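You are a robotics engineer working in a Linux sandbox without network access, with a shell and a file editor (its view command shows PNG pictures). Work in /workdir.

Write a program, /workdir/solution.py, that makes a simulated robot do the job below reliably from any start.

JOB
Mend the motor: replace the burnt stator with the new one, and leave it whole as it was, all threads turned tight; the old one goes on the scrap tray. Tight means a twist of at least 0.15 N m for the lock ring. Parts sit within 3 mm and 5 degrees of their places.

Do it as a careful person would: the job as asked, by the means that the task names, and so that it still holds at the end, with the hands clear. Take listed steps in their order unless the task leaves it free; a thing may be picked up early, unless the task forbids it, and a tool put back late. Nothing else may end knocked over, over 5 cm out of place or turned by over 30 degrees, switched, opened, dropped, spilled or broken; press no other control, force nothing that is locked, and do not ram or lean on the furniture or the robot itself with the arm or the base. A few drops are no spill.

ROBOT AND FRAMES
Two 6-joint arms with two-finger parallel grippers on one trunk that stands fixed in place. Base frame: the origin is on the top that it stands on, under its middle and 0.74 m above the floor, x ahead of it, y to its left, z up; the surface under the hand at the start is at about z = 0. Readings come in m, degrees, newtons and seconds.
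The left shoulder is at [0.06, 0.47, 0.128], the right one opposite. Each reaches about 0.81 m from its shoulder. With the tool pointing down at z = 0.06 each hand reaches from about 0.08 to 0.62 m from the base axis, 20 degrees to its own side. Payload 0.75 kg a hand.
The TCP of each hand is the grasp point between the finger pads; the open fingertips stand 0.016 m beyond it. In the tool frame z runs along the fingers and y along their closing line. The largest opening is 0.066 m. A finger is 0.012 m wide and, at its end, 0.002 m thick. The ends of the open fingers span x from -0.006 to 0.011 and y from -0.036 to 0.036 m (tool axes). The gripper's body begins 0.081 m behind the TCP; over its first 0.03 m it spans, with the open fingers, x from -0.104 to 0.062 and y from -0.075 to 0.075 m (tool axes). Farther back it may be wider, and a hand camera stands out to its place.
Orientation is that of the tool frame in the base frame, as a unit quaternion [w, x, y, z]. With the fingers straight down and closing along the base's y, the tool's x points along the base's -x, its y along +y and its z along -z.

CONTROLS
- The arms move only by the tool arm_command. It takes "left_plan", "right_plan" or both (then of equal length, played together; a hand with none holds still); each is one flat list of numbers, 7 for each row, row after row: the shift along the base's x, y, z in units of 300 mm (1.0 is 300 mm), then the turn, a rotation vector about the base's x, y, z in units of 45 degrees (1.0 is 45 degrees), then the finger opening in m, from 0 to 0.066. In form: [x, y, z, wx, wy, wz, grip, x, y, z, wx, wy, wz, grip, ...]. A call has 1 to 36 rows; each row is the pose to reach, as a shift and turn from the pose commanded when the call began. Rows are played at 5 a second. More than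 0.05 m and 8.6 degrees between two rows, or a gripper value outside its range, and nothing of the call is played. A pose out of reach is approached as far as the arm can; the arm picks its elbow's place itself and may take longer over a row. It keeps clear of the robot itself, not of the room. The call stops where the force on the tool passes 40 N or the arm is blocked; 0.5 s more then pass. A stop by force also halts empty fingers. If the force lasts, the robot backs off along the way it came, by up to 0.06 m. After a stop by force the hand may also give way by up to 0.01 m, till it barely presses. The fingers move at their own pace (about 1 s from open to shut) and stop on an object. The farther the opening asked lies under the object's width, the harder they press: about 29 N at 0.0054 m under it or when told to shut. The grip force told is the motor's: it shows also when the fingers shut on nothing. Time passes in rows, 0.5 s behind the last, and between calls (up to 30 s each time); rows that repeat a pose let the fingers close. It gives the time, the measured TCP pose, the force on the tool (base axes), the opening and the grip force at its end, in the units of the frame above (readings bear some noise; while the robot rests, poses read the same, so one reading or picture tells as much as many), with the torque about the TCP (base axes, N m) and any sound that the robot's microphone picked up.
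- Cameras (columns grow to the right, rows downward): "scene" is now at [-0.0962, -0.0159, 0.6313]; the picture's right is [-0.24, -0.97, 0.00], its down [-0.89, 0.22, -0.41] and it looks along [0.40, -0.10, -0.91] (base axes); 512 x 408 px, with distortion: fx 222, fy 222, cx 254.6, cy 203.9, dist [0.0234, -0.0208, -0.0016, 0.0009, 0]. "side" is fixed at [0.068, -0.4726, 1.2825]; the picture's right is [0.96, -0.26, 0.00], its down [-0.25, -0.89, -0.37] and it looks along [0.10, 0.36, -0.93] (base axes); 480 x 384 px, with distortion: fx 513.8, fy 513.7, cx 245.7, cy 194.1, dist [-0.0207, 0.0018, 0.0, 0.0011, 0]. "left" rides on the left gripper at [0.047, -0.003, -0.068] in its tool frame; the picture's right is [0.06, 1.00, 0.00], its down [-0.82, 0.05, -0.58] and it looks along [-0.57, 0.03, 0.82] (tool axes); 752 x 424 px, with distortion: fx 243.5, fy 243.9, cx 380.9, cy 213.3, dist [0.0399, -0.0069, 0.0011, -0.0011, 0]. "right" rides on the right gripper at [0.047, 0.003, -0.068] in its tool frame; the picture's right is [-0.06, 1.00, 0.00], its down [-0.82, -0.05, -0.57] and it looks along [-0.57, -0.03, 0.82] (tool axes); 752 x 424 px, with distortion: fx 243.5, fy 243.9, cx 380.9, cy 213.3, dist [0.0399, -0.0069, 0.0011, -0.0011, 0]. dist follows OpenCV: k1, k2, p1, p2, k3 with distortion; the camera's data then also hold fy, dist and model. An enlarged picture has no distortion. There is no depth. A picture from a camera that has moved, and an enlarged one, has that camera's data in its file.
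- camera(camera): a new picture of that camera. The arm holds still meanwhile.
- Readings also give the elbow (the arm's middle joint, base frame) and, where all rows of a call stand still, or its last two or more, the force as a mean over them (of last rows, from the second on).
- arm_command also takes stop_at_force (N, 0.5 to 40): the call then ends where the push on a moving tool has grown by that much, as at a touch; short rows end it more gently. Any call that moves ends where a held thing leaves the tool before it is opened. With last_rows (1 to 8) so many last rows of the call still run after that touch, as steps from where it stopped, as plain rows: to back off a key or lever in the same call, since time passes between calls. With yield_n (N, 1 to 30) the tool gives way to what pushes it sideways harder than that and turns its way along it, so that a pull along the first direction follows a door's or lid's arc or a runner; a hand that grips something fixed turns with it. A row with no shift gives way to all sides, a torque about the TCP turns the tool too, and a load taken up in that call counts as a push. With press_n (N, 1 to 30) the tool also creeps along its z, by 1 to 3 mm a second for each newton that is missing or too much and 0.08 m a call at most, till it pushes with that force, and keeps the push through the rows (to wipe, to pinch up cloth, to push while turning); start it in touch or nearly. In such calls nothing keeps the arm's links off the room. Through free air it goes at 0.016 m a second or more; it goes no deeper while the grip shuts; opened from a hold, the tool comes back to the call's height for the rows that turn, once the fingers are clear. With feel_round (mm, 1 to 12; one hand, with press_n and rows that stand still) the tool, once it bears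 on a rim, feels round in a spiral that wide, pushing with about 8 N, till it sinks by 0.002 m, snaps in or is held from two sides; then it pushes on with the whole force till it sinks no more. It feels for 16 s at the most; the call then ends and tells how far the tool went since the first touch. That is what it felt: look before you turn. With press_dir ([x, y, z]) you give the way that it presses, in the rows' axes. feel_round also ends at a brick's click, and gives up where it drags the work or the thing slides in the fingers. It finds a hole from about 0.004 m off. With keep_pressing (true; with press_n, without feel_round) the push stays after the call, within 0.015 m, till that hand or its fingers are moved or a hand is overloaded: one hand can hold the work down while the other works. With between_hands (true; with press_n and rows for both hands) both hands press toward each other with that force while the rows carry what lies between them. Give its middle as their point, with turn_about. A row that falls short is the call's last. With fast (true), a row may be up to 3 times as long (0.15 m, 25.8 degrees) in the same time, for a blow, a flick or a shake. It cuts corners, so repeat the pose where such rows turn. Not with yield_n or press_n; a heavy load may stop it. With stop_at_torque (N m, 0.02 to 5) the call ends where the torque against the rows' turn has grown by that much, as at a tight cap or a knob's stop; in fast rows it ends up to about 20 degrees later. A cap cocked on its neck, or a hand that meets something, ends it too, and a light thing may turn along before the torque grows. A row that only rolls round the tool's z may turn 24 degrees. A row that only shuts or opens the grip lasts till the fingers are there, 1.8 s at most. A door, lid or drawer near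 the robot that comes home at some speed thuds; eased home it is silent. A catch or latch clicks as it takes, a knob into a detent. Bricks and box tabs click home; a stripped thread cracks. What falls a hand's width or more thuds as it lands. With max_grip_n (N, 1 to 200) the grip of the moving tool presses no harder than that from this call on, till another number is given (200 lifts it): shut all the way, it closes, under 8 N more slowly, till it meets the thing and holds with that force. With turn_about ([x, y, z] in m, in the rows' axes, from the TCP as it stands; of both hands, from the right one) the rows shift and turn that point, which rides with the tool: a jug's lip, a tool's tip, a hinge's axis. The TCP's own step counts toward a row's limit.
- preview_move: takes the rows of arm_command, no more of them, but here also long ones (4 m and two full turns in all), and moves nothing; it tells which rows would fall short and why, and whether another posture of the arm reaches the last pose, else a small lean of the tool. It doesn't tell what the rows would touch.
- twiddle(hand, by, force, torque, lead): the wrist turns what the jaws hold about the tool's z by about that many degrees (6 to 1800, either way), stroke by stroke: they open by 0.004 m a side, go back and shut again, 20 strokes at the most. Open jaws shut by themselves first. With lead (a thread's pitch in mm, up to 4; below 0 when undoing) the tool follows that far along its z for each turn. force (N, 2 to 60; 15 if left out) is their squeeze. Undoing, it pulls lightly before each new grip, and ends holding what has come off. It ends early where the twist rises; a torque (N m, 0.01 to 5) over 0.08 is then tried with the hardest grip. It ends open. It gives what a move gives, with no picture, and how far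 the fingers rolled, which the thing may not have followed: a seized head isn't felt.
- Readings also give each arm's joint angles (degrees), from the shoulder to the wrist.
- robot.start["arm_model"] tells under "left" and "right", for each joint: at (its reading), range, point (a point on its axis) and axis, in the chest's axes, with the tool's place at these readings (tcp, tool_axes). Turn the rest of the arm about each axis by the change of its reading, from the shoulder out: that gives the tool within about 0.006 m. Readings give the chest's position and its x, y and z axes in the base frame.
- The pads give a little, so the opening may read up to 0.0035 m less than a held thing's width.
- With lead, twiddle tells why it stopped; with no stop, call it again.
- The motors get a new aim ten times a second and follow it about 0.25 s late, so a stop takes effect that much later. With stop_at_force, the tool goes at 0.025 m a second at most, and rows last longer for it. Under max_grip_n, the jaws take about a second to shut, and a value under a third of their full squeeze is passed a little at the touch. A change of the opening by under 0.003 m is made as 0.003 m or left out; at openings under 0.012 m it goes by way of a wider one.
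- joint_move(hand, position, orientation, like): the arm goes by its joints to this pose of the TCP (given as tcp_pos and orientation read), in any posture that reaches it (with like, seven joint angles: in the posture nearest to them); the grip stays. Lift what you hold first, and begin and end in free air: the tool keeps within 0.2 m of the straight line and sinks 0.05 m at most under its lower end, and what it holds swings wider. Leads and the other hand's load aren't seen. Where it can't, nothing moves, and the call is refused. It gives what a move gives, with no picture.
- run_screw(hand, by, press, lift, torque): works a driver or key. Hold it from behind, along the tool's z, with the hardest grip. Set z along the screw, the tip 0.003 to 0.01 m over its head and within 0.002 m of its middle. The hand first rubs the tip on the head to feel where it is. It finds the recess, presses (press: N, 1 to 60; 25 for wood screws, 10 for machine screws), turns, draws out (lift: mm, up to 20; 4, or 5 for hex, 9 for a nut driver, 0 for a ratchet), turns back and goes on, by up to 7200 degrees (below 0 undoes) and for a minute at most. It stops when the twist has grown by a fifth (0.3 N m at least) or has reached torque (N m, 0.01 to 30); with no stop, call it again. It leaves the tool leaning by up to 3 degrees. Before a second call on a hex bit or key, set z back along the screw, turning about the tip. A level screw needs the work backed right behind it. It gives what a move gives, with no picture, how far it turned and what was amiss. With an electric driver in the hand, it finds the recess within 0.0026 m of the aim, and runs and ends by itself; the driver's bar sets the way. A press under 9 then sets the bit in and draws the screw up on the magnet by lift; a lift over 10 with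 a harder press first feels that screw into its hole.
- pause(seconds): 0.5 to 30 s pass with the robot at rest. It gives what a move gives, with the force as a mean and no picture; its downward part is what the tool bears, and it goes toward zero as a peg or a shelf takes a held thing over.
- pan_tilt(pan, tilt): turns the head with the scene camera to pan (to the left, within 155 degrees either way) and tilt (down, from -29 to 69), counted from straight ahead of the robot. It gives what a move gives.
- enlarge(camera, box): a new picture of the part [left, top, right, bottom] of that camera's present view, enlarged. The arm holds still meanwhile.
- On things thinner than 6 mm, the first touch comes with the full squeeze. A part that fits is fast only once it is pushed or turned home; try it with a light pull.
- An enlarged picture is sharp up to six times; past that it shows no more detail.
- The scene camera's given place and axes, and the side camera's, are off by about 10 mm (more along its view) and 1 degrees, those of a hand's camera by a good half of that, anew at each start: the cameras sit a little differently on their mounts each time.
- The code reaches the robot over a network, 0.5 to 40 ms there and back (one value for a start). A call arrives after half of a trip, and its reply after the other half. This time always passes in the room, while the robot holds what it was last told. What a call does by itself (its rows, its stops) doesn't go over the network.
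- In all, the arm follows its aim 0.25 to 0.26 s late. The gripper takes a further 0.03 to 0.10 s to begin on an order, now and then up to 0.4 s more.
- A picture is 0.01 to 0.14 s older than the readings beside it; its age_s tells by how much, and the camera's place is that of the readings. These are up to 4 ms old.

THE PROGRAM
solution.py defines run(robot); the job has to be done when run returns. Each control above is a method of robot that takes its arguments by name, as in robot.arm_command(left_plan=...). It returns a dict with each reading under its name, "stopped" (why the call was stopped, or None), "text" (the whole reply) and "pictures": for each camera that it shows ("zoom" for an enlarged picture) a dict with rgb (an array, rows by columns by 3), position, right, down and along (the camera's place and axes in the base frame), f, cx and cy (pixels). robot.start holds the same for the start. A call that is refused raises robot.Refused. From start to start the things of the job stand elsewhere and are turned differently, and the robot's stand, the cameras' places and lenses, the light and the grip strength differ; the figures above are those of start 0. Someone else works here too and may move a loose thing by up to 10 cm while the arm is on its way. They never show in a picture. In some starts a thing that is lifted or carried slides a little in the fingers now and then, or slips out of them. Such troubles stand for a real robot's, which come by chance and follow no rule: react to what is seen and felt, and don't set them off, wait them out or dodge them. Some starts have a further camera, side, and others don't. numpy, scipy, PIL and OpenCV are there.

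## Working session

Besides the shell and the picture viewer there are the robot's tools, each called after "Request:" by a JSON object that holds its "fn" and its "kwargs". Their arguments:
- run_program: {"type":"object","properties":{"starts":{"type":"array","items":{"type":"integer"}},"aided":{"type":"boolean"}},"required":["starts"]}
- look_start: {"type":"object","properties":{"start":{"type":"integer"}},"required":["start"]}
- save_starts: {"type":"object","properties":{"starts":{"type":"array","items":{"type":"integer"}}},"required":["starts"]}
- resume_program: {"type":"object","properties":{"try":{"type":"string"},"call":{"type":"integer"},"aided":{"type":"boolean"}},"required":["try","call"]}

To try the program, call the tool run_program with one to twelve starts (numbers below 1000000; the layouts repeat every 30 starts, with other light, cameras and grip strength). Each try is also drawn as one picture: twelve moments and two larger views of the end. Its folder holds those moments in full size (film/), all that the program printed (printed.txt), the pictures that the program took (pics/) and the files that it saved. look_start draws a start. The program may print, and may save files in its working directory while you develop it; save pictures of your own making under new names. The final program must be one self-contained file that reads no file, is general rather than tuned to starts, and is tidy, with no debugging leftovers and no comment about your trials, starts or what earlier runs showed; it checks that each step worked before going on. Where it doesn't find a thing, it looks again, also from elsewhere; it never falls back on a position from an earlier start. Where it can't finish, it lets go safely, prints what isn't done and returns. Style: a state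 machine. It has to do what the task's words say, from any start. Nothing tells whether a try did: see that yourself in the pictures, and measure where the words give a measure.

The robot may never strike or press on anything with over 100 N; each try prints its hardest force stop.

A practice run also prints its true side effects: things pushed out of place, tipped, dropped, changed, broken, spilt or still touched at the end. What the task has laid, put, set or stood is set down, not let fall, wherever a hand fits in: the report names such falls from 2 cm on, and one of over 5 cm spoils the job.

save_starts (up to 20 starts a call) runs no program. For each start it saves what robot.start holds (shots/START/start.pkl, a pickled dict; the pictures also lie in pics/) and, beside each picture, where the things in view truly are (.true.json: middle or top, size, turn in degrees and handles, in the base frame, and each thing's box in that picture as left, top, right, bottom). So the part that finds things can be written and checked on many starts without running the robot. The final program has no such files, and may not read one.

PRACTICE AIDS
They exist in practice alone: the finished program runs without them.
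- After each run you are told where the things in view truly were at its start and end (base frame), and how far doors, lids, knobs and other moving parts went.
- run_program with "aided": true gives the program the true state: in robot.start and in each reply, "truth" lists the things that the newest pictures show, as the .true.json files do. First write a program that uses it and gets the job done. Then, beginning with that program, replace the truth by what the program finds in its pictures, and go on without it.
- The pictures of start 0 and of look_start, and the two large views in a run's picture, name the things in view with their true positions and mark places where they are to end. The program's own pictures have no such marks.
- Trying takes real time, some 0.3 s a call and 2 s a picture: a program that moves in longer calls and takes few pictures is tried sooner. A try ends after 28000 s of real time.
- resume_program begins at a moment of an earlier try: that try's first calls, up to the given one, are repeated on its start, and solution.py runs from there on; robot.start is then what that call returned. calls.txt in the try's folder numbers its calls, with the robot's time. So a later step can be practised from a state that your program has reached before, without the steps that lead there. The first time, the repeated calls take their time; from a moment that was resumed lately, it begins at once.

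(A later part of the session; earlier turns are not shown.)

Request:
{"fn": "run_program", "kwargs": {"starts": [1,6,10], "aided": true}}

```text
start 1: the program crashed; ended at 47 s after 32 calls; force stops 0; side effects: none; picture: runs/027_start1/film.png
truly, at the start (base frame, m): thrust stand middle [0.255, -0.013, 0.043], turned -128.0 degrees; new stator middle [0.308, 0.231, 0.012], turned -76.0 degrees; lock ring middle [0.255, -0.013, 0.08], turned -128.0 degrees; propeller rotor middle [0.255, -0.013, 0.087], turned -128.0 degrees; wire guard middle [0.255, -0.013, 0.085], turned -128.0 degrees; burnt stator middle [0.255, -0.013, 0.069], turned -128.0 degrees; scrap tray top [0.297, -0.264, 0.004], turned -81.0 degrees; scrap tray middle [0.297, -0.264, 0.014], turned -81.0 degrees; spares tray middle [0.308, 0.231, 0.007], turned -76.0 degrees; motor leaflet middle [0.544, 0.068, 0.133], turned -86.0 degrees
truly, at the end (base frame, m): thrust stand middle [0.255, -0.013, 0.043], turned -128.0 degrees; new stator middle [0.308, 0.231, 0.012], turned -76.0 degrees; lock ring middle [0.255, -0.013, 0.08], turned -128.0 degrees; propeller rotor middle [0.255, -0.013, 0.087], turned -128.0 degrees; wire guard middle [0.255, -0.013, 0.085], turned -128.0 degrees; burnt stator middle [0.255, -0.013, 0.069], turned -128.0 degrees; scrap tray top [0.297, -0.264, 0.004], turned -81.0 degrees; scrap tray middle [0.297, -0.264, 0.014], turned -81.0 degrees; spares tray middle [0.308, 0.231, 0.007], turned -76.0 degrees; motor leaflet middle [0.544, 0.068, 0.133], turned -86.0 degrees
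  [1] fly: miss [ 0.5 -0.8 -1.6] l tip=[369.5 471.  266.2] roll=-1 lean=[-1.1  0.3] F=[ 6.2 -0.5  3.3] w=0.0659
  [2] fly: miss [-0.4  0.1 -2.5] r tip=[ 370.8 -469.9  252.5] roll=0 lean=[0.9 0.2] F=[6.5 0.7 2.5] w=0.0659
  [6] fingers: left 0.71/3 [ 2.4 -2.  -0.8]
  [8] fingers: right 0.98/3 [ 0.9 -2.1 -2.5]
  [12] search: scene False 0.08/132 thrust stand - 
  [18] search: scene False 0.08/132 thrust stand - 
  [24] search: scene False 0.08/132 thrust stand - 
  [30] search: scene False 0.09/132 thrust stand - 
      [32] right hand out of reach, approached as far as the arm can: row 28 (row 28: the arm would meet the robot's body; short by 0.012 m and 1.0 degrees)
Trying to find the things: the right arm was stopped: right hand out of reach, approached as far as the arm can.
Traceback (most recent call last):
  File "solution.py", line 1827, in run
    if 'custom' in globals(): return custom(job)
                                     ~~~~~~^^^^^
  File "solution.py", line 1836, in custom
    job.anchor(a)
    ~~~~~~~~~~^^^
  File "solution.py", line 1388, in anchor
    self.travel(arm, self.view_pose(arm, self.room.stand.place, 0.21))
                                         ^^^^^^^^^^^^^^^^^^^^^
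  File "solution.py", line 771, in place
    return self.pose[:3, 3]
           ~~~~~~~~~^^^^^^^
TypeError: 'NoneType' object is not subscriptable

start 6: the program crashed; ended at 15 s after 15 calls; force stops 0; side effects: none; picture: runs/027_start6/film.png
truly, at the start (base frame, m): thrust stand middle [0.204, -0.094, 0.043], turned -100.0 degrees; new stator middle [0.347, 0.223, 0.012], turned -73.0 degrees; propeller rotor middle [0.204, -0.094, 0.087], turned -100.0 degrees; wire guard middle [0.204, -0.094, 0.085], turned -100.0 degrees; scrap tray top [0.262, -0.297, 0.004], turned -84.0 degrees; scrap tray middle [0.262, -0.297, 0.014], turned -84.0 degrees; motor leaflet middle [0.476, -0.152, 0.133], turned -92.0 degrees; spares tray middle [0.347, 0.223, 0.007], turned -73.0 degrees
truly, at the end (base frame, m): thrust stand middle [0.204, -0.094, 0.043], turned -100.0 degrees; new stator middle [0.347, 0.223, 0.012], turned -73.0 degrees; propeller rotor middle [0.204, -0.094, 0.087], turned -100.0 degrees; wire guard middle [0.204, -0.094, 0.085], turned -100.0 degrees; scrap tray top [0.262, -0.297, 0.004], turned -84.0 degrees; scrap tray middle [0.262, -0.297, 0.014], turned -84.0 degrees; spares tray middle [0.347, 0.223, 0.007], turned -73.0 degrees; motor leaflet middle [0.476, -0.152, 0.133], turned -92.0 degrees
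  [1] fly: miss [-0.7  0.2  4.3] l tip=[370.5 469.8 292.7] roll=-0 lean=[-0.2  0.6] F=[-4.8 -1.8 -4. ] w=0.066
  [2] fly: miss [2.1 0.1 0.2] r tip=[ 368.  -470.1  302.4] roll=0 lean=[0.7 0.4] F=[-3.5  1.  -2.9] w=0.066
  [6] fingers: left 0.92/3 [2.6 0.6 1.1]
  [8] fingers: right 0.97/3 [-2.9  1.5 -4.8]
  [12] search: scene True 0.73/132 thrust stand [199.6 -85.3   0. ] yaw -9.0 
  [15] search: scene True 0.67/99 scrap tray [ -69.1 -473.1   -0. ] yaw 2.1 
Traceback (most recent call last):
  File "solution.py", line 1827, in run
    if 'custom' in globals(): return custom(job)
                                     ~~~~~~^^^^^
  File "solution.py", line 1833, in custom
    job.advance(); keep(job,job.state.name)
    ~~~~~~~~~~~^^
  File "solution.py", line 1619, in advance
    getattr(self, state.name.lower())()
    ~~~~~~~~~~~~~~~~~~~~~~~~~~~~~~~~~^^
  File "solution.py", line 1650, in survey
    if not self.sight.search(head, view, thing, *WHOLE_TABLE):
           ~~~~~~~~~~~~~~~~~^^^^^^^^^^^^^^^^^^^^^^^^^^^^^^^^^
  File "solution.py", line 1778, in f
    r=orig(*a,**k); s=after(pre,r,*a,**k)
  File "solution.py", line 1252, in search
    places = sweep(view, camera, thing, centre, span, hidden)[:25]
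             ~~~~~^^^^^^^^^^^^^^^^^^^^^^^^^^^^^^^^^^^^^^^^^^^
  File "solution.py", line 946, in sweep
    means.append(((view.sample(view.map(colour), pixels) * valid).sum(2) / np.maximum(valid.sum(2), 1),
                   ~~~~~~~~~~~^^^^^^^^^^^^^^^^^^^^^^^^^^
  File "solution.py", line 129, in sample
    out = cv2.remap(image, flat[..., 0], flat[..., 1], cv2.INTER_LINEAR, borderMode=cv2.BORDER_REPLICATE)
cv2.error: OpenCV(4.12.0) /io/opencv/modules/imgproc/src/imgwarp.cpp:1713: error: (-215:Assertion failed) dst.cols < SHRT_MAX && dst.rows < SHRT_MAX && src.cols < SHRT_MAX && src.rows < SHRT_MAX in function 'remap'

start 10: the program crashed; ended at 52 s after 49 calls; force stops 0; side effects: none; picture: runs/027_start10/film.png
truly, at the start (base frame, m): thrust stand middle [0.26, 0.037, 0.043], turned -93.0 degrees; new stator middle [0.275, 0.28, 0.012], turned -125.0 degrees; lock ring middle [0.26, 0.037, 0.08], turned -93.0 degrees; propeller rotor middle [0.26, 0.037, 0.087], turned -93.0 degrees; wire guard middle [0.26, 0.037, 0.085], turned -93.0 degrees; burnt stator middle [0.26, 0.037, 0.069], turned -93.0 degrees; scrap tray top [0.287, -0.206, 0.004], turned -98.0 degrees; spares tray middle [0.275, 0.28, 0.007], turned -125.0 degrees; motor leaflet middle [0.516, -0.086, 0.133], turned -93.0 degrees; scrap tray middle [0.287, -0.206, 0.014], turned -98.0 degrees
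truly, at the end (base frame, m): thrust stand middle [0.26, 0.037, 0.043], turned -93.0 degrees; new stator middle [0.275, 0.28, 0.012], turned -125.0 degrees; lock ring middle [0.26, 0.037, 0.08], turned -93.0 degrees; propeller rotor middle [0.26, 0.037, 0.087], turned -93.0 degrees; wire guard middle [0.26, 0.037, 0.085], turned -93.0 degrees; scrap tray top [0.287, -0.206, 0.004], turned -98.0 degrees; spares tray middle [0.275, 0.28, 0.007], turned -125.0 degrees; scrap tray middle [0.287, -0.206, 0.014], turned -98.0 degrees
  [1] fly: miss [ 0.6 -0.1 -1.2] l tip=[369.4 470.2 260.1] roll=-1 lean=[-0.7  0.3] F=[ 5.8 -0.5  2.5] w=0.066
  [2] fly: miss [ 0.8  1.3 -3.4] r tip=[ 369.2 -471.2  275.6] roll=1 lean=[1.1 0.7] F=[5.2 1.8 3.8] w=0.066
  [6] fingers: left 1.00/3 [-2.1  4.2 21.8]
  [8] fingers: right 0.98/3 [ 1.   3.7 -0.5]
  [12] search: scene False 0.28/132 thrust stand - 
  [18] search: scene False 0.29/132 thrust stand - 
  [24] search: scene False 0.26/132 thrust stand - 
  [30] search: scene True 0.76/132 thrust stand [235.2  37.8   0. ] yaw -2.2 
  [36] search: scene False 0.39/132 scrap tray - 
  [42] search: scene False 0.18/132 scrap tray - 
  [47] search: scene True 0.67/99 scrap tray [-93.9 459.1 -21.3] yaw -2.3 
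Traceback (most recent call last):
  File "solution.py", line 1827, in run
    if 'custom' in globals(): return custom(job)
                                     ~~~~~~^^^^^
  File "solution.py", line 1833, in custom
    job.advance(); keep(job,job.state.name)
    ~~~~~~~~~~~^^
  File "solution.py", line 1619, in advance
    getattr(self, state.name.lower())()
    ~~~~~~~~~~~~~~~~~~~~~~~~~~~~~~~~~^^
  File "solution.py", line 1650, in survey
    if not self.sight.search(head, view, thing, *WHOLE_TABLE):
           ~~~~~~~~~~~~~~~~~^^^^^^^^^^^^^^^^^^^^^^^^^^^^^^^^^
  File "solution.py", line 1778, in f
    r=orig(*a,**k); s=after(pre,r,*a,**k)
  File "solution.py", line 1252, in search
    places = sweep(view, camera, thing, centre, span, hidden)[:25]
             ~~~~~^^^^^^^^^^^^^^^^^^^^^^^^^^^^^^^^^^^^^^^^^^^
  File "solution.py", line 946, in sweep
    means.append(((view.sample(view.map(colour), pixels) * valid).sum(2) / np.maximum(valid.sum(2), 1),
                   ~~~~~~~~~~~^^^^^^^^^^^^^^^^^^^^^^^^^^
  File "solution.py", line 129, in sample
    out = cv2.remap(image, flat[..., 0], flat[..., 1], cv2.INTER_LINEAR, borderMode=cv2.BORDER_REPLICATE)
cv2.error: OpenCV(4.12.0) /io/opencv/modules/imgproc/src/imgwarp.cpp:1713: error: (-215:Assertion failed) dst.cols < SHRT_MAX && dst.rows < SHRT_MAX && src.cols < SHRT_MAX && src.rows < SHRT_MAX in function 'remap'
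```

```bash
cd /workdir && ls && wc -l src/*.py harness.py dv.py && cat build.sh dev.sh && cat e.py
```

```text
__pycache__
build.sh
dev.sh
devhelp.py
dv.py
e.py
geo19.pkl
harness.py
keep.pkl
lib0.py
montage.py
old
pics
play010.pkl
runs
shots
solution.py
src
start0
t_fing.py
t_geo.py
t_geo2.py
t_geo3.py
t_geo4.py
t_keep.py
t_kin.py
t_room.py
t_scene.py
t_servo.py
t_servo2.py
t_servo3.py
t_top.py
v
   65 src/a_geom.py
   66 src/b_view.py
  233 src/c_fit.py
   56 src/d_fingers.py
   51 src/e_kin.py
  261 src/f_arm.py
  289 src/g_things.py
  186 src/h_room.py
  108 src/i_sight.py
  422 src/j_job.py
   94 harness.py
   79 dv.py
 1910 total
#!/bin/bash
cd /workdir; cat src/*.py "$@" > solution.py; python3 -m py_compile solution.py
#!/bin/bash
# usage: dev.sh STOP MAXTRY [RUN CALL] [extra files]
cd /workdir; R=None; [ -n "$3" ] && [ "$3" != "-" ] && R="('$3',$4)"
(cat src/*.py harness.py "${@:5}"; echo "STOP='$1'; MAXTRY=$2; RESUME=$R") > solution.py; python3 -m py_compile solution.py
def custom(job):
    job.advance(); keep(job,job.state.name)
    for t in job.room.things(): print('  believed',th(t))
    for a in (job.left,job.right):
        job.anchor(a)
```

```bash
cd /workdir && cat src/a_geom.py src/b_view.py src/c_fit.py
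```

```text
import enum

import cv2
import numpy as np
from scipy import ndimage
from scipy.spatial.transform import Rotation

MM = 0.001
EX, EY, EZ = np.eye(3)


# ---------------------------------------------------------------- geometry

def rot(vector):
    return Rotation.from_rotvec(vector).as_matrix()


def rotvec(matrix):
    return Rotation.from_matrix(matrix[:3, :3]).as_rotvec()


def frame(rotation=None, origin=(0, 0, 0)):
    T = np.eye(4)
    if rotation is not None:
        T[:3, :3] = rotation
    T[:3, 3] = origin
    return T


def shift(x, y, z):
    return frame(None, (x, y, z))


def turn(axis, degrees):
    return frame(rot(np.asarray(axis, float) * np.radians(degrees)))


def inv(T):
    return frame(T[:3, :3].T, -T[:3, :3].T @ T[:3, 3])


def apply(T, points):
    return np.asarray(points, float) @ T[:3, :3].T + T[:3, 3]


def unit(v):
    return v / (np.linalg.norm(v, axis=-1, keepdims=True) + 1e-12)


def heading(v):
    return np.degrees(np.arctan2(v[1], v[0]))


def toward(degrees):
    return np.array([np.cos(np.radians(degrees)), np.sin(np.radians(degrees)), 0.0])


def wrap(degrees, period=360.0):
    return (degrees + period / 2) % period - period / 2


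def lean(T):
    """Angle between a frame's z axis and the vertical, in degrees."""
    return np.degrees(np.arccos(np.clip(T[2, 2], -1, 1)))


# ---------------------------------------------------------------- pictures

class View:
    """A picture with its lens, its camera's nominal place, and colour maps."""

    def __init__(self, picture):
        self.rgb = np.asarray(picture["rgb"], np.float32)[..., :3]
        self.height, self.width = self.rgb.shape[:2]
        self.focal = np.array([picture["f"], picture.get("fy", picture["f"])], float)
        self.centre = np.array([picture["cx"], picture["cy"]], float)
        self.dist = np.array(picture.get("dist", np.zeros(5)), float)
        axes = np.array([picture["right"], picture["down"], picture["along"]], float).T
        u, _, vt = np.linalg.svd(axes)
        self.pose = frame(u @ vt, picture["position"])
        self.maps = {}

    def project(self, points):
        """Pixels of points given in the camera's frame."""
        points = np.asarray(points, float)
        depth = np.maximum(points[..., 2], 1e-3)
        x, y = np.clip(points[..., 0] / depth, -2.2, 2.2), np.clip(points[..., 1] / depth, -2.2, 2.2)
        k1, k2, p1, p2, k3 = self.dist
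        r2 = x * x + y * y
        s2 = np.minimum(r2, 3.5)
        gain = 1 + s2 * (k1 + s2 * (k2 + s2 * k3))
        xd = x * gain + 2 * p1 * x * y + p2 * (r2 + 2 * x * x)
        yd = y * gain + p1 * (r2 + 2 * y * y) + 2 * p2 * x * y
        return np.stack([xd, yd], -1) * self.focal + self.centre

    def rays(self, pixels):
        """Directions, in the camera's frame and of depth 1, through pixels."""
        pixels = np.asarray(pixels, float)
        ray = np.concatenate([(pixels - self.centre) / self.focal, np.ones(pixels.shape[:-1] + (1,))], -1)
        for _ in range(6):
            ray[..., :2] += (pixels - self.project(ray)) / self.focal
        return ray

    def inside(self, pixels, margin=2.0):
        return ((pixels[..., 0] > margin) & (pixels[..., 0] < self.width - 1 - margin)
                & (pixels[..., 1] > margin) & (pixels[..., 1] < self.height - 1 - margin))

    def map(self, name):
        """How strongly each pixel has a colour, roughly independent of brightness."""
        if name not in self.maps:
            r, g, b = np.moveaxis(cv2.GaussianBlur(self.rgb, (0, 0), 0.7), -1, 0)
            level = (r + g + b) / 3 + 25
            self.maps[name] = {
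                "any": lambda: 2 * np.sqrt(np.stack([r, g, b], -1) / 255 + 0.02),
                "yellow": lambda: (np.minimum(r, 1.3 * g) - b) / level,
                "blue": lambda: (b - r) / level - 0.5 * np.sqrt(level / 255),
                "teal": lambda: (np.minimum(g, 1.25 * b) - r) / level,
                "green": lambda: (g - r) / level,
                "orange": lambda: np.minimum(r - g, 1.5 * (g - b)) / level,
                "coil": lambda: (np.minimum(np.maximum(r, g), 1.5 * g) - b) / level,
                "red": lambda: (r - 1.5 * g) / level,
                "dark": lambda: -np.sqrt(np.maximum(np.maximum(r, g), b) / 255) * 1.5,
                "light": lambda: np.sqrt(np.minimum(np.minimum(r, g), b) / 255) * 1.5,
            }[name]().astype(np.float32)
        return self.maps[name]

    def sample(self, image, pixels):
        flat = np.asarray(pixels, np.float32).reshape(-1, pixels.shape[-2], 2)
        out = cv2.remap(image, flat[..., 0], flat[..., 1], cv2.INTER_LINEAR, borderMode=cv2.BORDER_REPLICATE)
        return out.reshape(pixels.shape[:-1] + image.shape[2:])


# ---------------------------------------------------------------- fitting a model's edges to pictures

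class Edges:
    """Points on a model's edges: place, direction, the way to the inside, and the inside's colour.

    The colour "any" takes an edge of any colours; "wire" is the middle line of a wire of some radius.
    """

    def __init__(self, points=(), along=(), inward=(), colour="", name=""):
        self.points = np.asarray(points, float).reshape(-1, 3)
        self.along = np.broadcast_to(np.asarray(along, float).reshape(-1, 3), self.points.shape)
        self.inward = np.broadcast_to(np.asarray(inward, float).reshape(-1, 3), self.points.shape)
        self.colour = np.full(len(self.points), colour, "U10")
        self.name = np.full(len(self.points), name, "U12")
        self.radius = np.zeros(len(self.points))

    def __len__(self):
        return len(self.points)

    def __add__(self, other):
        both = Edges()
        both.__dict__ = {k: np.concatenate([v, other.__dict__[k]]) for k, v in self.__dict__.items()}
        return both

    def __getitem__(self, keep):
        part = Edges()
        part.__dict__ = {k: v[keep] for k, v in self.__dict__.items()}
        return part

    def moved(self, T):
        new = self[:]
        new.points, new.along, new.inward = apply(T, self.points), self.along @ T[:3, :3].T, self.inward @ T[:3, :3].T
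        return new

    def seen(self, view, T):
        """Pixels of the points and the picture's normals there, which point to the inside."""
        at = view.project(apply(T, self.points))
        tangent = unit(view.project(apply(T, self.points + 1e-4 * self.along)) - at)
        normal = tangent[:, ::-1] * (1, -1)
        side = ((view.project(apply(T, self.points + 1e-4 * self.inward)) - at) * normal).sum(1)
        return at, normal * np.where(side < 0, -1, 1)[:, None]


def line(a, b, inward, colour, count=10, name=""):
    a, b = np.asarray(a, float), np.asarray(b, float)
    return Edges(a + (np.arange(count)[:, None] + 0.5) / count * (b - a), unit(b - a), inward, colour, name)


def circle(radius, z, colour, count=36, middle=(0, 0), name="", inward=None):
    angle = (np.arange(count) + 0.5) * 2 * np.pi / count
    out = np.stack([np.cos(angle), np.sin(angle), 0 * angle], 1)
    return Edges(radius * out + (middle[0], middle[1], z), np.cross(EZ, out), -out if inward is None else inward,
                 colour, name)


def wire(edges, radius):
    edges.radius[:] = radius
    return edges


def outline(eye, radius, low, high, colour, count=36, middle=(0, 0), name="", bevel=0.0):
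    """The silhouette of an upright cylinder as seen from the eye."""
    foot = np.array([middle[0], middle[1], 0.0])
    off = (eye - foot) * (1, 1, 0)
    edges = Edges()
    for z, sign in ((high, 1), (low, -1)):
        rim = circle(radius - bevel, z - sign * bevel, colour, count, middle, name)
        sight = unit(eye - rim.points)
        normal = unit(np.cross(rim.along, sight))
        normal *= np.sign((normal * (sign * EZ - rim.inward)).sum(1))[:, None]
        faces_eye = (-rim.inward * sight).sum(1) > 0
        rim.points = rim.points + bevel * normal
        edges += rim[faces_eye != ((eye[2] - z) * sign > 0)]
    if np.linalg.norm(off) > 1.05 * radius:
        half = np.degrees(np.arccos(radius / np.linalg.norm(off)))
        for sign in (1, -1):
            out = toward(heading(off) + sign * half)
            steps = max(2, int(count * (high - low) / (8 * radius)))
            edges += line(foot + radius * out + (low + bevel) * EZ, foot + radius * out + (high - bevel) * EZ,
                          -out, colour, steps, name)
    return edges


def behind(eye, points, solids):
    """Which points are hidden from the eye. Solids: (x, y, radius, low, high) or (lowest corner, highest corner)."""
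    hidden = np.zeros(len(points), bool)
    way = eye - points
    way[np.abs(way) < 1e-9] = 1e-9
    start = 0.0012 / np.linalg.norm(way, axis=1)
    for solid in solids:
        if len(solid) == 2:
            ends = (np.asarray(solid, float)[:, None] - points) / way
            enter, leave = ends.min(0).max(1), ends.max(0).min(1)
        else:
            x, y, radius, low, high = solid
            ends = (np.array([[low], [high]]) - points[:, 2]) / way[:, 2]
            off = points[:, :2] - (x, y)
            a, b = (way[:, :2] ** 2).sum(1), (off * way[:, :2]).sum(1)
            root = np.sqrt(np.maximum(b * b - a * ((off ** 2).sum(1) - radius ** 2), 0))
            enter, leave = np.maximum(ends.min(0), (-b - root) / a), np.minimum(ends.max(0), (root - b) / a)
        hidden |= np.minimum(leave, 1) > np.maximum(enter, start) + 1e-6
    return hidden


def profile(view, image, at, normal, offsets):
    """The picture along each point's normal, smoothed a little along the edge."""
    spots, side = at[:, None] + offsets[..., None] * normal[:, None], normal[:, None, ::-1] * (1, -1)
    return sum(view.sample(image, spots + k * side) for k in (-1.5, 0, 1.5)) / 3


def edge_response(view, colour, at, normal, offsets):
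    """How much the picture, at offsets along each point's normal, looks like an edge with that colour inside."""
    image = view.map(colour.lstrip("-"))
    change = profile(view, image, at, normal, offsets + 1) - profile(view, image, at, normal, offsets - 1)
    return np.linalg.norm(change, axis=2) if colour == "any" else -change if colour[0] == "-" else change


def find_edges(view, edges, T, reach):
    """For each point: the pixel where the nearest clear edge was found, the normal, and how clear it is."""
    at, normal = edges.seen(view, T)
    offsets = np.arange(-np.ceil(reach), np.ceil(reach) + 0.1, 0.5)
    response, wires = np.zeros((len(edges), len(offsets))), edges.colour == "wire"
    for colour in np.unique(edges.colour[~wires]):
        these = edges.colour == colour
        response[these] = edge_response(view, colour, at[these], normal[these], offsets)
    if wires.any():
        half = np.maximum(edges.radius * view.focal[0] / apply(T, edges.points)[:, 2], 1.3)[wires, None]
        sides = [edge_response(view, "any", at[wires], normal[wires], offsets + k * half) for k in (-1, 1)]
        response[wires] = np.sqrt(sides[0] * sides[1])
    peak = (response[:, 1:-1] >= response[:, :-2]) & (response[:, 1:-1] > response[:, 2:])
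    merit = np.sqrt(np.maximum(response[:, 1:-1], 0)) * peak * np.exp(-0.5 * (offsets[1:-1] / reach) ** 2)
    best = merit.argmax(1) + 1
    clear = np.clip((response[np.arange(len(edges)), best] - 0.03) / 0.07, 0, 1) * (merit.max(1) > 0)
    at = at + offsets[best, None] * normal
    return at + (edge_middle(view, at, normal) * ~wires)[:, None] * normal, normal, clear


def edge_middle(view, at, normal):
    """How far along the normal the raw colour is half way from one side's to the other's."""
    steps = np.arange(-3, 3.1, 0.5)
    colours = profile(view, view.rgb, at, normal, steps)
    change = colours[:, -3:].mean(1) - colours[:, :3].mean(1)
    slope = np.maximum(((colours[:, 2:] - colours[:, :-2]) * change[:, None]).sum(2), 0) ** 2 + 1e-6
    return (slope * steps[1:-1]).sum(1) / slope.sum(1)


def nudge(T, step):
    return T @ frame(rot(step[3:]), step[:3])


def in_sight(view, edges, T, covered):
    points = apply(T, edges.points)
    pixels = view.project(points)
    keep = view.inside(pixels, 4) & (points[:, 2] > 0.02)
    return edges[keep & ~covered(points) if covered else keep]


class Fit:
    """A model's pose in the camera's frame, with its covariance and the share of its edges that agree."""

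    def __init__(self, pose, covariance, names, agree):
        self.pose, self.covariance, self.names, self.agree = pose, covariance, names, agree

    def share(self, *names):
        these = np.isin(self.names, names) if names else np.ones(len(self.names), bool)
        return float(self.agree[these].mean()) if these.sum() >= 6 else 0.0

    def doubt(self, point=(0, 0, 0)):
        """Standard deviation, in the worst direction, of where a point of the model is."""
        J = np.hstack([np.eye(3), np.cross(point, np.eye(3))])
        return float(np.sqrt(np.linalg.eigvalsh(J @ self.covariance @ J.T)[-1]))


def refine(views, model, guess, slack, reaches, covered=None, prior=None):
    """Moves a model (a function of the eye's place) from a guess onto its edges in views from one camera place.

    slack: how far the prior pose may be off along and about the model's axes (m, degrees).
    reaches: how far to search in each round, as an angle in thousandths of a radian.
    """
    prior, T = guess if prior is None else prior, guess
    stiffness = 1 / np.concatenate([slack[:3], np.radians(slack[3:])]) ** 2
    normal_matrix, names, agree = np.diag(stiffness), np.zeros(0, "U12"), np.zeros(0)
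    for reach in reaches:
        edges, found = model(inv(T)[:3, 3]), []
        for view in views:
            part = in_sight(view, edges, T, covered)
            if len(part):
                pixels = float(np.clip(reach * 0.001 * view.focal[0], 2.5, 60))
                found.append((view, part, pixels) + find_edges(view, part, T, pixels))
        if not found:
            break

        def misses(pose):
            return np.concatenate([((view.project(apply(pose, part.points)) - at) * normal).sum(1)
                                   for view, part, _, at, normal, _ in found])

        clear = np.concatenate([item[5] for item in found])
        limit = np.concatenate([np.full(len(item[1]), item[2]) for item in found])
        for narrowing in (1.0, 0.7, 0.5, 0.35):
            miss = misses(T)
            J = np.stack([(misses(nudge(T, 1e-5 * e)) - miss) / 1e-5 for e in np.eye(6)], 1)
            weight = clear / (1 + (miss / np.maximum(0.5 * limit * narrowing, 0.7)) ** 2) ** 2
            away = inv(prior) @ T
            normal_matrix = J.T @ (J * weight[:, None]) + np.diag(stiffness)
            pull = J.T @ (weight * miss) + stiffness * np.concatenate([away[:3, 3], rotvec(away)])
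            T = nudge(T, -np.linalg.solve(normal_matrix, pull))
        names = np.concatenate([item[1].name for item in found])
        agree = (clear > 0.3) & (np.abs(misses(T)) < 1.5)
    return Fit(T, np.linalg.inv(normal_matrix), names, agree)


def best_shift(view, model, T, span, covered=None):
    """Slides a model across the picture by up to span (an angle in radians); gives the best pose and its score."""
    edges = in_sight(view, model(inv(T)[:3, 3]), T, covered)
    if len(edges) < 8:
        return T, 0.0
    at, normal = edges.seen(view, T)
    size = span * view.focal[0]
    shrink = max(1.0, size / 30)
    grid = np.stack(np.meshgrid(*[np.arange(-size, size + 1, shrink)] * 2), -1).reshape(-1, 2)
    score = np.zeros(len(grid))
    for colour in np.unique(edges.colour):
        if colour in ("any", "wire"):
            continue
        these = edges.colour == colour
        image = cv2.GaussianBlur(view.map(colour.lstrip("-")), (0, 0), shrink) * (-1 if colour[0] == "-" else 1)
        spots, across = at[these] + grid[:, None], 2 * shrink * normal[these]
        score += np.clip(view.sample(image, spots + across) - view.sample(image, spots - across), -0.1, 0.3).sum(1)
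    middle = apply(T, edges.points).mean(0)
    target = view.rays(view.project(middle) + grid[score.argmax()]) * middle[2]
    return shift(*(target - middle)) @ T, float(score.max() / len(edges))
```

```bash
cd /workdir && cat src/d_fingers.py src/e_kin.py src/f_arm.py
```

```text
# ---------------------------------------------------------------- the fingers (tool frame)

TIP = np.array([0.0025, 0.0, 0.016])
FINGER_BACK = np.array([0.171, 0.403, -0.899])
FINGER_FAR = np.array([-0.337, 0.093, -0.937])


def finger_corners(opening, side):
    flip = np.array([1, side, 1])
    inner = TIP + (0.005, side * opening / 2, 0)
    return inner + (0, side * 0.0016, 0), inner, inner - 0.01 * EX, FINGER_BACK * flip, FINGER_FAR * flip


def finger_edges(opening):
    edges = Edges()
    for side in (-1, 1):
        outer, inner, far, back, down = finger_corners(opening, side)
        edges += line(outer + 0.001 * back, outer + 0.016 * back, -side * EY, "dark", 14, "finger")
        edges += line(inner, far, side * EY, "dark", 14, "finger")
        edges += line(far + 0.001 * down, far + 0.03 * down, side * EY, "dark", 14, "finger")
    return edges


def finger_cover(tool_in_camera, opening):
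    """A test of which points (camera frame) lie behind the fingers."""
    scale, size = 400, 1600
    canvas = np.zeros((size, size), np.uint8)

    def spots(points):
        return np.round(points[..., :2] / np.maximum(points[..., 2:], 1e-3) * scale + size / 2)

    for side in (-1, 1):
        outer, inner, far, back, down = finger_corners(opening - 0.0008, side)
        outer, inner, bulge = outer + 0.0005 * EZ, inner + 0.0005 * EZ, outer + 0.036 * back + 0.002 * EX
        corners = apply(tool_in_camera, [inner, outer, bulge, bulge + side * 0.2 * EY,
                                         far + 0.08 * down + side * 0.3 * EY, far + 0.08 * down, far])
        cv2.fillPoly(canvas, [spots(corners).astype(np.int32)], 1)

    def covered(points):
        index = np.clip(spots(points), 0, size - 1).astype(int)
        return canvas[index[..., 1], index[..., 0]] > 0

    return covered


def find_fingers(views, guess, opening):
    """The tool's frame in its camera's frame."""
    def model(eye):
        return finger_edges(opening)

    tries = [best_shift(views[0], model, shift(0, 0, depth * MM) @ guess, 0.2) for depth in range(-21, 22, 7)]
    fits = [refine(views, model, pose, [0.02] * 3 + [0.4] * 3, [25, 12, 6, 4], prior=guess)
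            for pose, _ in sorted(tries, key=lambda t: -t[1])[:3]]
    return max(fits, key=Fit.share)


# ---------------------------------------------------------------- an arm's kinematics

WRIST = np.array([0.0, 0.0, -0.2])


class Chain:
    """The six turning joints of an arm, in the base frame; angles in radians."""

    JOINTS = [0, 1, 3, 4, 5, 6]

    def __init__(self, model, chest):
        def rows(key):
            return np.array(model[key], float)[self.JOINTS]

        self.home, self.range = np.radians(rows("at")), np.radians(rows("range"))
        self.points, self.axes = apply(chest, rows("point")), unit(rows("axis")) @ chest[:3, :3].T
        u, _, vt = np.linalg.svd(np.array(model["tool_axes"], float).T)
        self.tool = chest @ frame(u @ vt, model["tcp"])
        self.shoulder = self.points[1]

    def forward(self, joints):
        """The tool's pose, and its shift and turn for a unit turn of each joint."""
        T, points, axes = np.eye(4), np.zeros((6, 3)), np.zeros((6, 3))
        for i, R in enumerate(rot(self.axes * (joints - self.home)[:, None])):
            points[i], axes[i] = apply(T, self.points[i]), T[:3, :3] @ self.axes[i]
            T = T @ frame(R, self.points[i] - R @ self.points[i])
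        T = T @ self.tool
        return T, np.vstack([np.cross(axes, T[:3, 3] - points).T, axes.T])

    def pose(self, joints):
        return self.forward(joints)[0]

    def solve(self, target, joints):
        """Joint angles near the given ones for a pose, and by how far (m) they miss it."""
        joints, scale = np.array(joints, float), np.array([1, 1, 1, 0.2, 0.2, 0.2])
        for _ in range(60):
            T, J = self.forward(joints)
            miss = difference(target, T) * scale
            if np.linalg.norm(miss) < 1e-6:
                break
            J = J * scale[:, None]
            step = np.linalg.solve(J.T @ J + (1e-6 + 0.02 * miss @ miss) * np.eye(6), J.T @ miss)
            joints = np.clip(joints + step / max(1, np.abs(step).max() / 0.4), *self.range.T)
        return joints, float(np.linalg.norm(miss))


def difference(a, b):
    """Shift and turn, in the base frame's axes, that take pose b to pose a."""
    return np.concatenate([a[:3, 3] - b[:3, 3], rotvec(a[:3, :3] @ b[:3, :3].T)])



# ---------------------------------------------------------------- an arm with its hand and camera

OPEN = 0.066
DOWN = frame(np.diag([-1.0, 1.0, -1.0]))
SLACK = np.radians([0.27, 0.47, 0.37, 0.13, 0.09, 0.16])    # how far a joint's aim leads before it moves


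class Trouble(Exception):
    """A step didn't work; the message tells what was seen or felt."""


class Eye:
    """A camera of the robot."""

    def __init__(self, robot, name):
        self.robot, self.name = robot, name

    def look(self):
        return View(self.robot.camera(camera=self.name)["pictures"][self.name])

    def closer(self, view, points):
        """The picture and, if it shows more, an enlargement round some points of the camera's frame."""
        pixels, size = view.project(points), np.array([view.width, view.height], float)
        pixels = pixels[view.inside(pixels) & (points[:, 2] > 0.02)]
        if len(pixels) < 2:
            return [view]
        low, high = pixels.min(0), pixels.max(0)
        share = max((1.1 * (high - low) / size).max(), 1 / 6)
        if share > 0.7:
            return [view]
        corner = np.clip((low + high - share * size) / 2, 0, (1 - share) * size)
        box = [int(round(pixel)) for pixel in (*corner, *(corner + share * size))]
        return [view, View(self.robot.enlarge(camera=self.name, box=box)["pictures"]["zoom"])]

    def cover(self):
        return None


class Head(Eye):
    def __init__(self, robot):
        super().__init__(robot, "scene")
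        self.told, self.error = np.eye(4), np.eye(4)

    def look(self):
        view = super().look()
        self.told = view.pose
        return view

    def camera(self):
        return self.told @ self.error


def hand_pose(place, yaw, tilt=0.0):
    """Fingertips' middle at a place, the camera looking toward yaw, the fingers leaning that way by tilt."""
    return shift(*place) @ turn(EZ, yaw) @ turn(EY, -tilt) @ DOWN @ shift(*-TIP)


def yaw_of(tool):
    return heading(tool[:3, 1]) - 90


def raised(T, height):
    return shift(0, 0, height) @ T


class Arm(Eye):
    """Keeps an estimate of where the hand truly is, and moves it through the joints' friction."""

    def __init__(self, robot, name):
        super().__init__(robot, name)
        start = robot.start
        self.chain = Chain(start["arm_model"][name], frame(np.array(start["chest axes"]).T, start["chest position"]))
        self.offsets, self.bias, self.anchored = np.zeros(6), np.eye(4), False
        self.held, self.hold = None, np.eye(4)
        self.read(start)
        self.aim, self.before, self.slack, self.grip = self.joints, self.joints, np.zeros(6), OPEN
        self.tool_in_camera = inv(View(start["pictures"][name]).pose) @ self.chain.pose(self.joints)

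    def call(self, control, **arguments):
        try:
            return self.read(getattr(self.robot, control)(**arguments))
        except self.robot.Refused as refusal:
            raise Trouble(f"{control} was refused: {refusal}") from refusal

    def read(self, reply):
        w, x, y, z = reply[self.name + "_orientation"]
        told = frame(Rotation.from_quat([x, y, z, w]).as_matrix(), reply[self.name + "_tcp_pos"])
        joints = np.radians(reply[self.name + "_joint angles"])[Chain.JOINTS]
        T, J = self.chain.forward(joints)
        weight = np.array([5, 5, 5, 0.5, 0.5, 0.5])
        self.joints = joints + np.linalg.lstsq(np.vstack([J * weight[:, None], np.eye(6)]),
                                               np.r_[difference(told, T) * weight, np.zeros(6)], rcond=None)[0]
        self.opening = reply[self.name + "_grip_width"]
        self.force = np.array(reply[self.name + "_ft_force"])
        self.torque = np.array(reply[self.name + "_torque"])
        self.reply = reply
        self.carry()
        return reply

    def carry(self):
        if self.held:
            self.held.pose = self.pose() @ self.hold

    def pose(self, joints=None):
        return self.bias @ self.chain.pose((self.joints if joints is None else joints) + self.offsets)

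    def tip(self):
        return apply(self.pose(), TIP)

    def camera(self):
        return self.pose() @ inv(self.tool_in_camera)

    def bearing(self, tool):
        return heading(apply(tool, WRIST) - self.chain.shoulder)

    def roll(self, tool):
        """The hand's yaw, counted from the way that the arm points."""
        return wrap(yaw_of(tool) - self.bearing(tool))

    def reach(self, tool):
        """How far (m) a pose is within the arm's reach; below zero if it is beyond."""
        wrist = apply(tool, WRIST) - self.chain.shoulder
        flat = np.hypot(*wrist[:2])
        return min(0.585 - np.linalg.norm(wrist), flat - 0.22, flat * np.radians(92 - abs(heading(wrist))),
                   0.002 * (168 - abs(self.roll(tool))))

    def anchor(self, true_pose):
        """Takes a measured pose of the tool as the truth, and explains what it can by offsets of the joints."""
        spread = np.radians([1.0, 1.0, 1.0, 2.0, 2.0, 4.0])
        noise = np.r_[0.008, 0.008, 0.003, np.radians([0.2, 0.2, 1.0])]
        for _ in range(3):
            T, J = self.chain.forward(self.joints + self.offsets)
            A = np.vstack([J / noise[:, None], np.diag(1 / spread)])
            self.offsets = self.offsets + np.linalg.lstsq(
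                A, np.r_[difference(true_pose, T) / noise, -self.offsets / spread], rcond=None)[0]
        self.bias, self.anchored = true_pose @ inv(self.chain.pose(self.joints + self.offsets)), True
        self.carry()

    def solve(self, poses):
        """Joint angles for poses that follow one another."""
        way = [self.joints + self.offsets]
        for pose in poses:
            way.append(self.chain.solve(inv(self.bias) @ pose, way[-1])[0])
        return [joints - self.offsets for joints in way[1:]]

    def between(self, start, end, shares):
        """Poses on the way from one to another, with the wrist rolling the way round that its range allows."""
        yaws = [self.bearing(T) + self.roll(T) for T in (start, end)]
        leans = [rotvec(turn(EZ, -yaw) @ T @ inv(DOWN)) for yaw, T in zip(yaws, (start, end))]
        return [shift(*((1 - s) * start[:3, 3] + s * end[:3, 3])) @ turn(EZ, (1 - s) * yaws[0] + s * yaws[1])
                @ frame(rot((1 - s) * leans[0] + s * leans[1])) @ DOWN for s in shares]

    def line(self, start, end, step=0.03):
        angle = abs(self.roll(end) - self.roll(start)) + abs(self.bearing(end) - self.bearing(start))
        angle = max(angle, np.degrees(np.linalg.norm(difference(end, start)[3:])))
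        count = int(np.ceil(max(np.linalg.norm(end[:3, 3] - start[:3, 3]) / step, angle / 7, 1e-3)))
        return self.between(start, end, np.arange(1, count + 1) / count)

    def play(self, way, onward=False, expect=None, **options):
        """Sends joint angles as rows, each led by what is left of the joint's dead band. Returns why it stopped.

        The rows start from where the joints are, or onward from where they were last sent, as in contact.
        """
        if not onward:
            stuck = np.clip(1 - np.sign(self.slack) * (self.joints - self.before) / np.radians(0.15), 0, 1)
            self.slack = np.clip(self.slack + stuck * (self.aim - self.joints), -SLACK, SLACK)
            self.aim = self.before = self.joints
        origin, lead, rows = self.chain.pose(self.aim), np.zeros(6), []
        for joints in way:
            step = joints - self.aim
            wanted = np.clip(step / np.radians(0.06), -1, 1) * SLACK
            taken = np.where((wanted - self.slack) * step > 0, wanted - self.slack, 0) * (abs(step) > np.radians(0.02))
            self.aim, self.slack, lead = joints, self.slack + taken, lead + taken
            move = difference(self.chain.pose(joints + lead), origin)
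            rows += [*(move[:3] / 0.3), *(np.degrees(move[3:]) / 45), self.grip]
        reply = self.call("arm_command", **{self.name + "_plan": [float(x) for x in rows]}, **options)
        stop = reply["stopped"] or next((key for key in reply if "out of reach" in key), None)
        if stop:
            self.aim, self.slack = self.joints, np.zeros(6)
            if not (expect and expect in stop):
                raise Trouble(f"the {self.name} arm was stopped: {stop}")
        return stop

    def follow(self, poses, onward=False, **options):
        """Goes through poses and comes to rest; any stop is trouble."""
        way = self.solve(poses)
        way += way[-1:]
        for rows in np.array_split(way, int(np.ceil(len(way) / 30))):
            if self.play(rows, onward, **options):
                return True
            onward = True
        return False

    def move(self, target, step=0.03, **options):
        self.follow(self.line(self.pose(), target, step), **options)

    def miss(self, target, point=TIP):
        now = self.pose()
        return np.r_[apply(target, point) - apply(now, point), difference(target, now)[3:]]

    def jacobian(self, point):
        T, J = self.chain.forward(self.joints + self.offsets)
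        J[:3] += np.cross(J[3:].T, T[:3, :3] @ point).T
        return J

    def settle(self, target, point=TIP, within=0.0007, degrees=0.8, height=0.0012, tries=6):
        """Brings a point that rides with the tool to its target; the wrist trims what the big joints can't."""
        weight = 1 / np.r_[within, within, height, [np.radians(degrees)] * 3]
        for _ in range(tries):
            miss = self.miss(target, point) * weight
            if max(np.linalg.norm(part) for part in np.split(miss, [2, 3])) < 1:
                return True
            J = self.jacobian(point)
            A, choices = J * weight[:, None], []
            for still in range(8):
                free = np.array([not still & 1, not still & 2, not still & 4, True, True, True])
                step = np.zeros(6)
                step[free] = np.linalg.solve(A[:, free].T @ A[:, free] + 2e3 * np.eye(free.sum()), A[:, free].T @ miss)
                choices.append((np.sum((A @ step - miss) ** 2) + 0.25 * free.sum(), step))
            step = min(choices, key=lambda choice: choice[0])[1]
            size = max(np.linalg.norm(J[:3] @ step) / 0.025, np.linalg.norm(J[3:] @ step) / np.radians(5), 1)
            self.play([self.joints + step / size] * 3)
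        return False

    def steer(self, target, point, drop):
        """One short step: the arm sinks by drop while the wrist brings a point over its target."""
        step = self.solve([raised(self.pose(), -drop)])[0] - self.joints
        weight = 1 / np.r_[0.0003, 0.0003, np.radians(1)]
        A = self.jacobian(point)[[0, 1, 5], 3:] * weight[:, None]
        step[3:] += 0.7 * np.linalg.solve(A.T @ A + 2e3 * np.eye(3), A.T @ (self.miss(target, point)[[0, 1, 5]] * weight))
        self.play([self.joints + step] * 2)

    def relax(self):
        """Takes back what the arm was sent beyond where it has got to, so that it stops pushing."""
        self.play([(self.aim + self.joints) / 2] + [self.joints] * 2, onward=True)

    def set_grip(self, opening, **options):
        self.grip = opening
        self.play([self.aim] * 2, onward=True, **options)

    def feel(self, way, force, distance):
        """Goes up (way 1) or down (-1) in short steps till it is held back by a force. Tells whether it was."""
        start, free, was = self.pose(), None, self.tip()[2]
        for step in range(1, int(distance / 0.002) + 1):
            self.play(self.solve([raised(start, 0.002 * way * step)]), onward=step > 1)
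            against, height = -way * self.force[2], self.tip()[2]
            behind_aim = way * (self.pose(self.aim) - self.pose())[2, 3]
            if free is None or way * (height - was) > 0.0012:
                free = against if free is None else min(against, free + 1.0)
            elif against - free > force or behind_aim > 0.003 + force / 700:
                return True
            was = height
        return False

    def holds(self, part):
        return part.width - 0.004 < self.opening < part.width + 0.002

    def cover(self):
        return finger_cover(self.tool_in_camera, self.opening)
```

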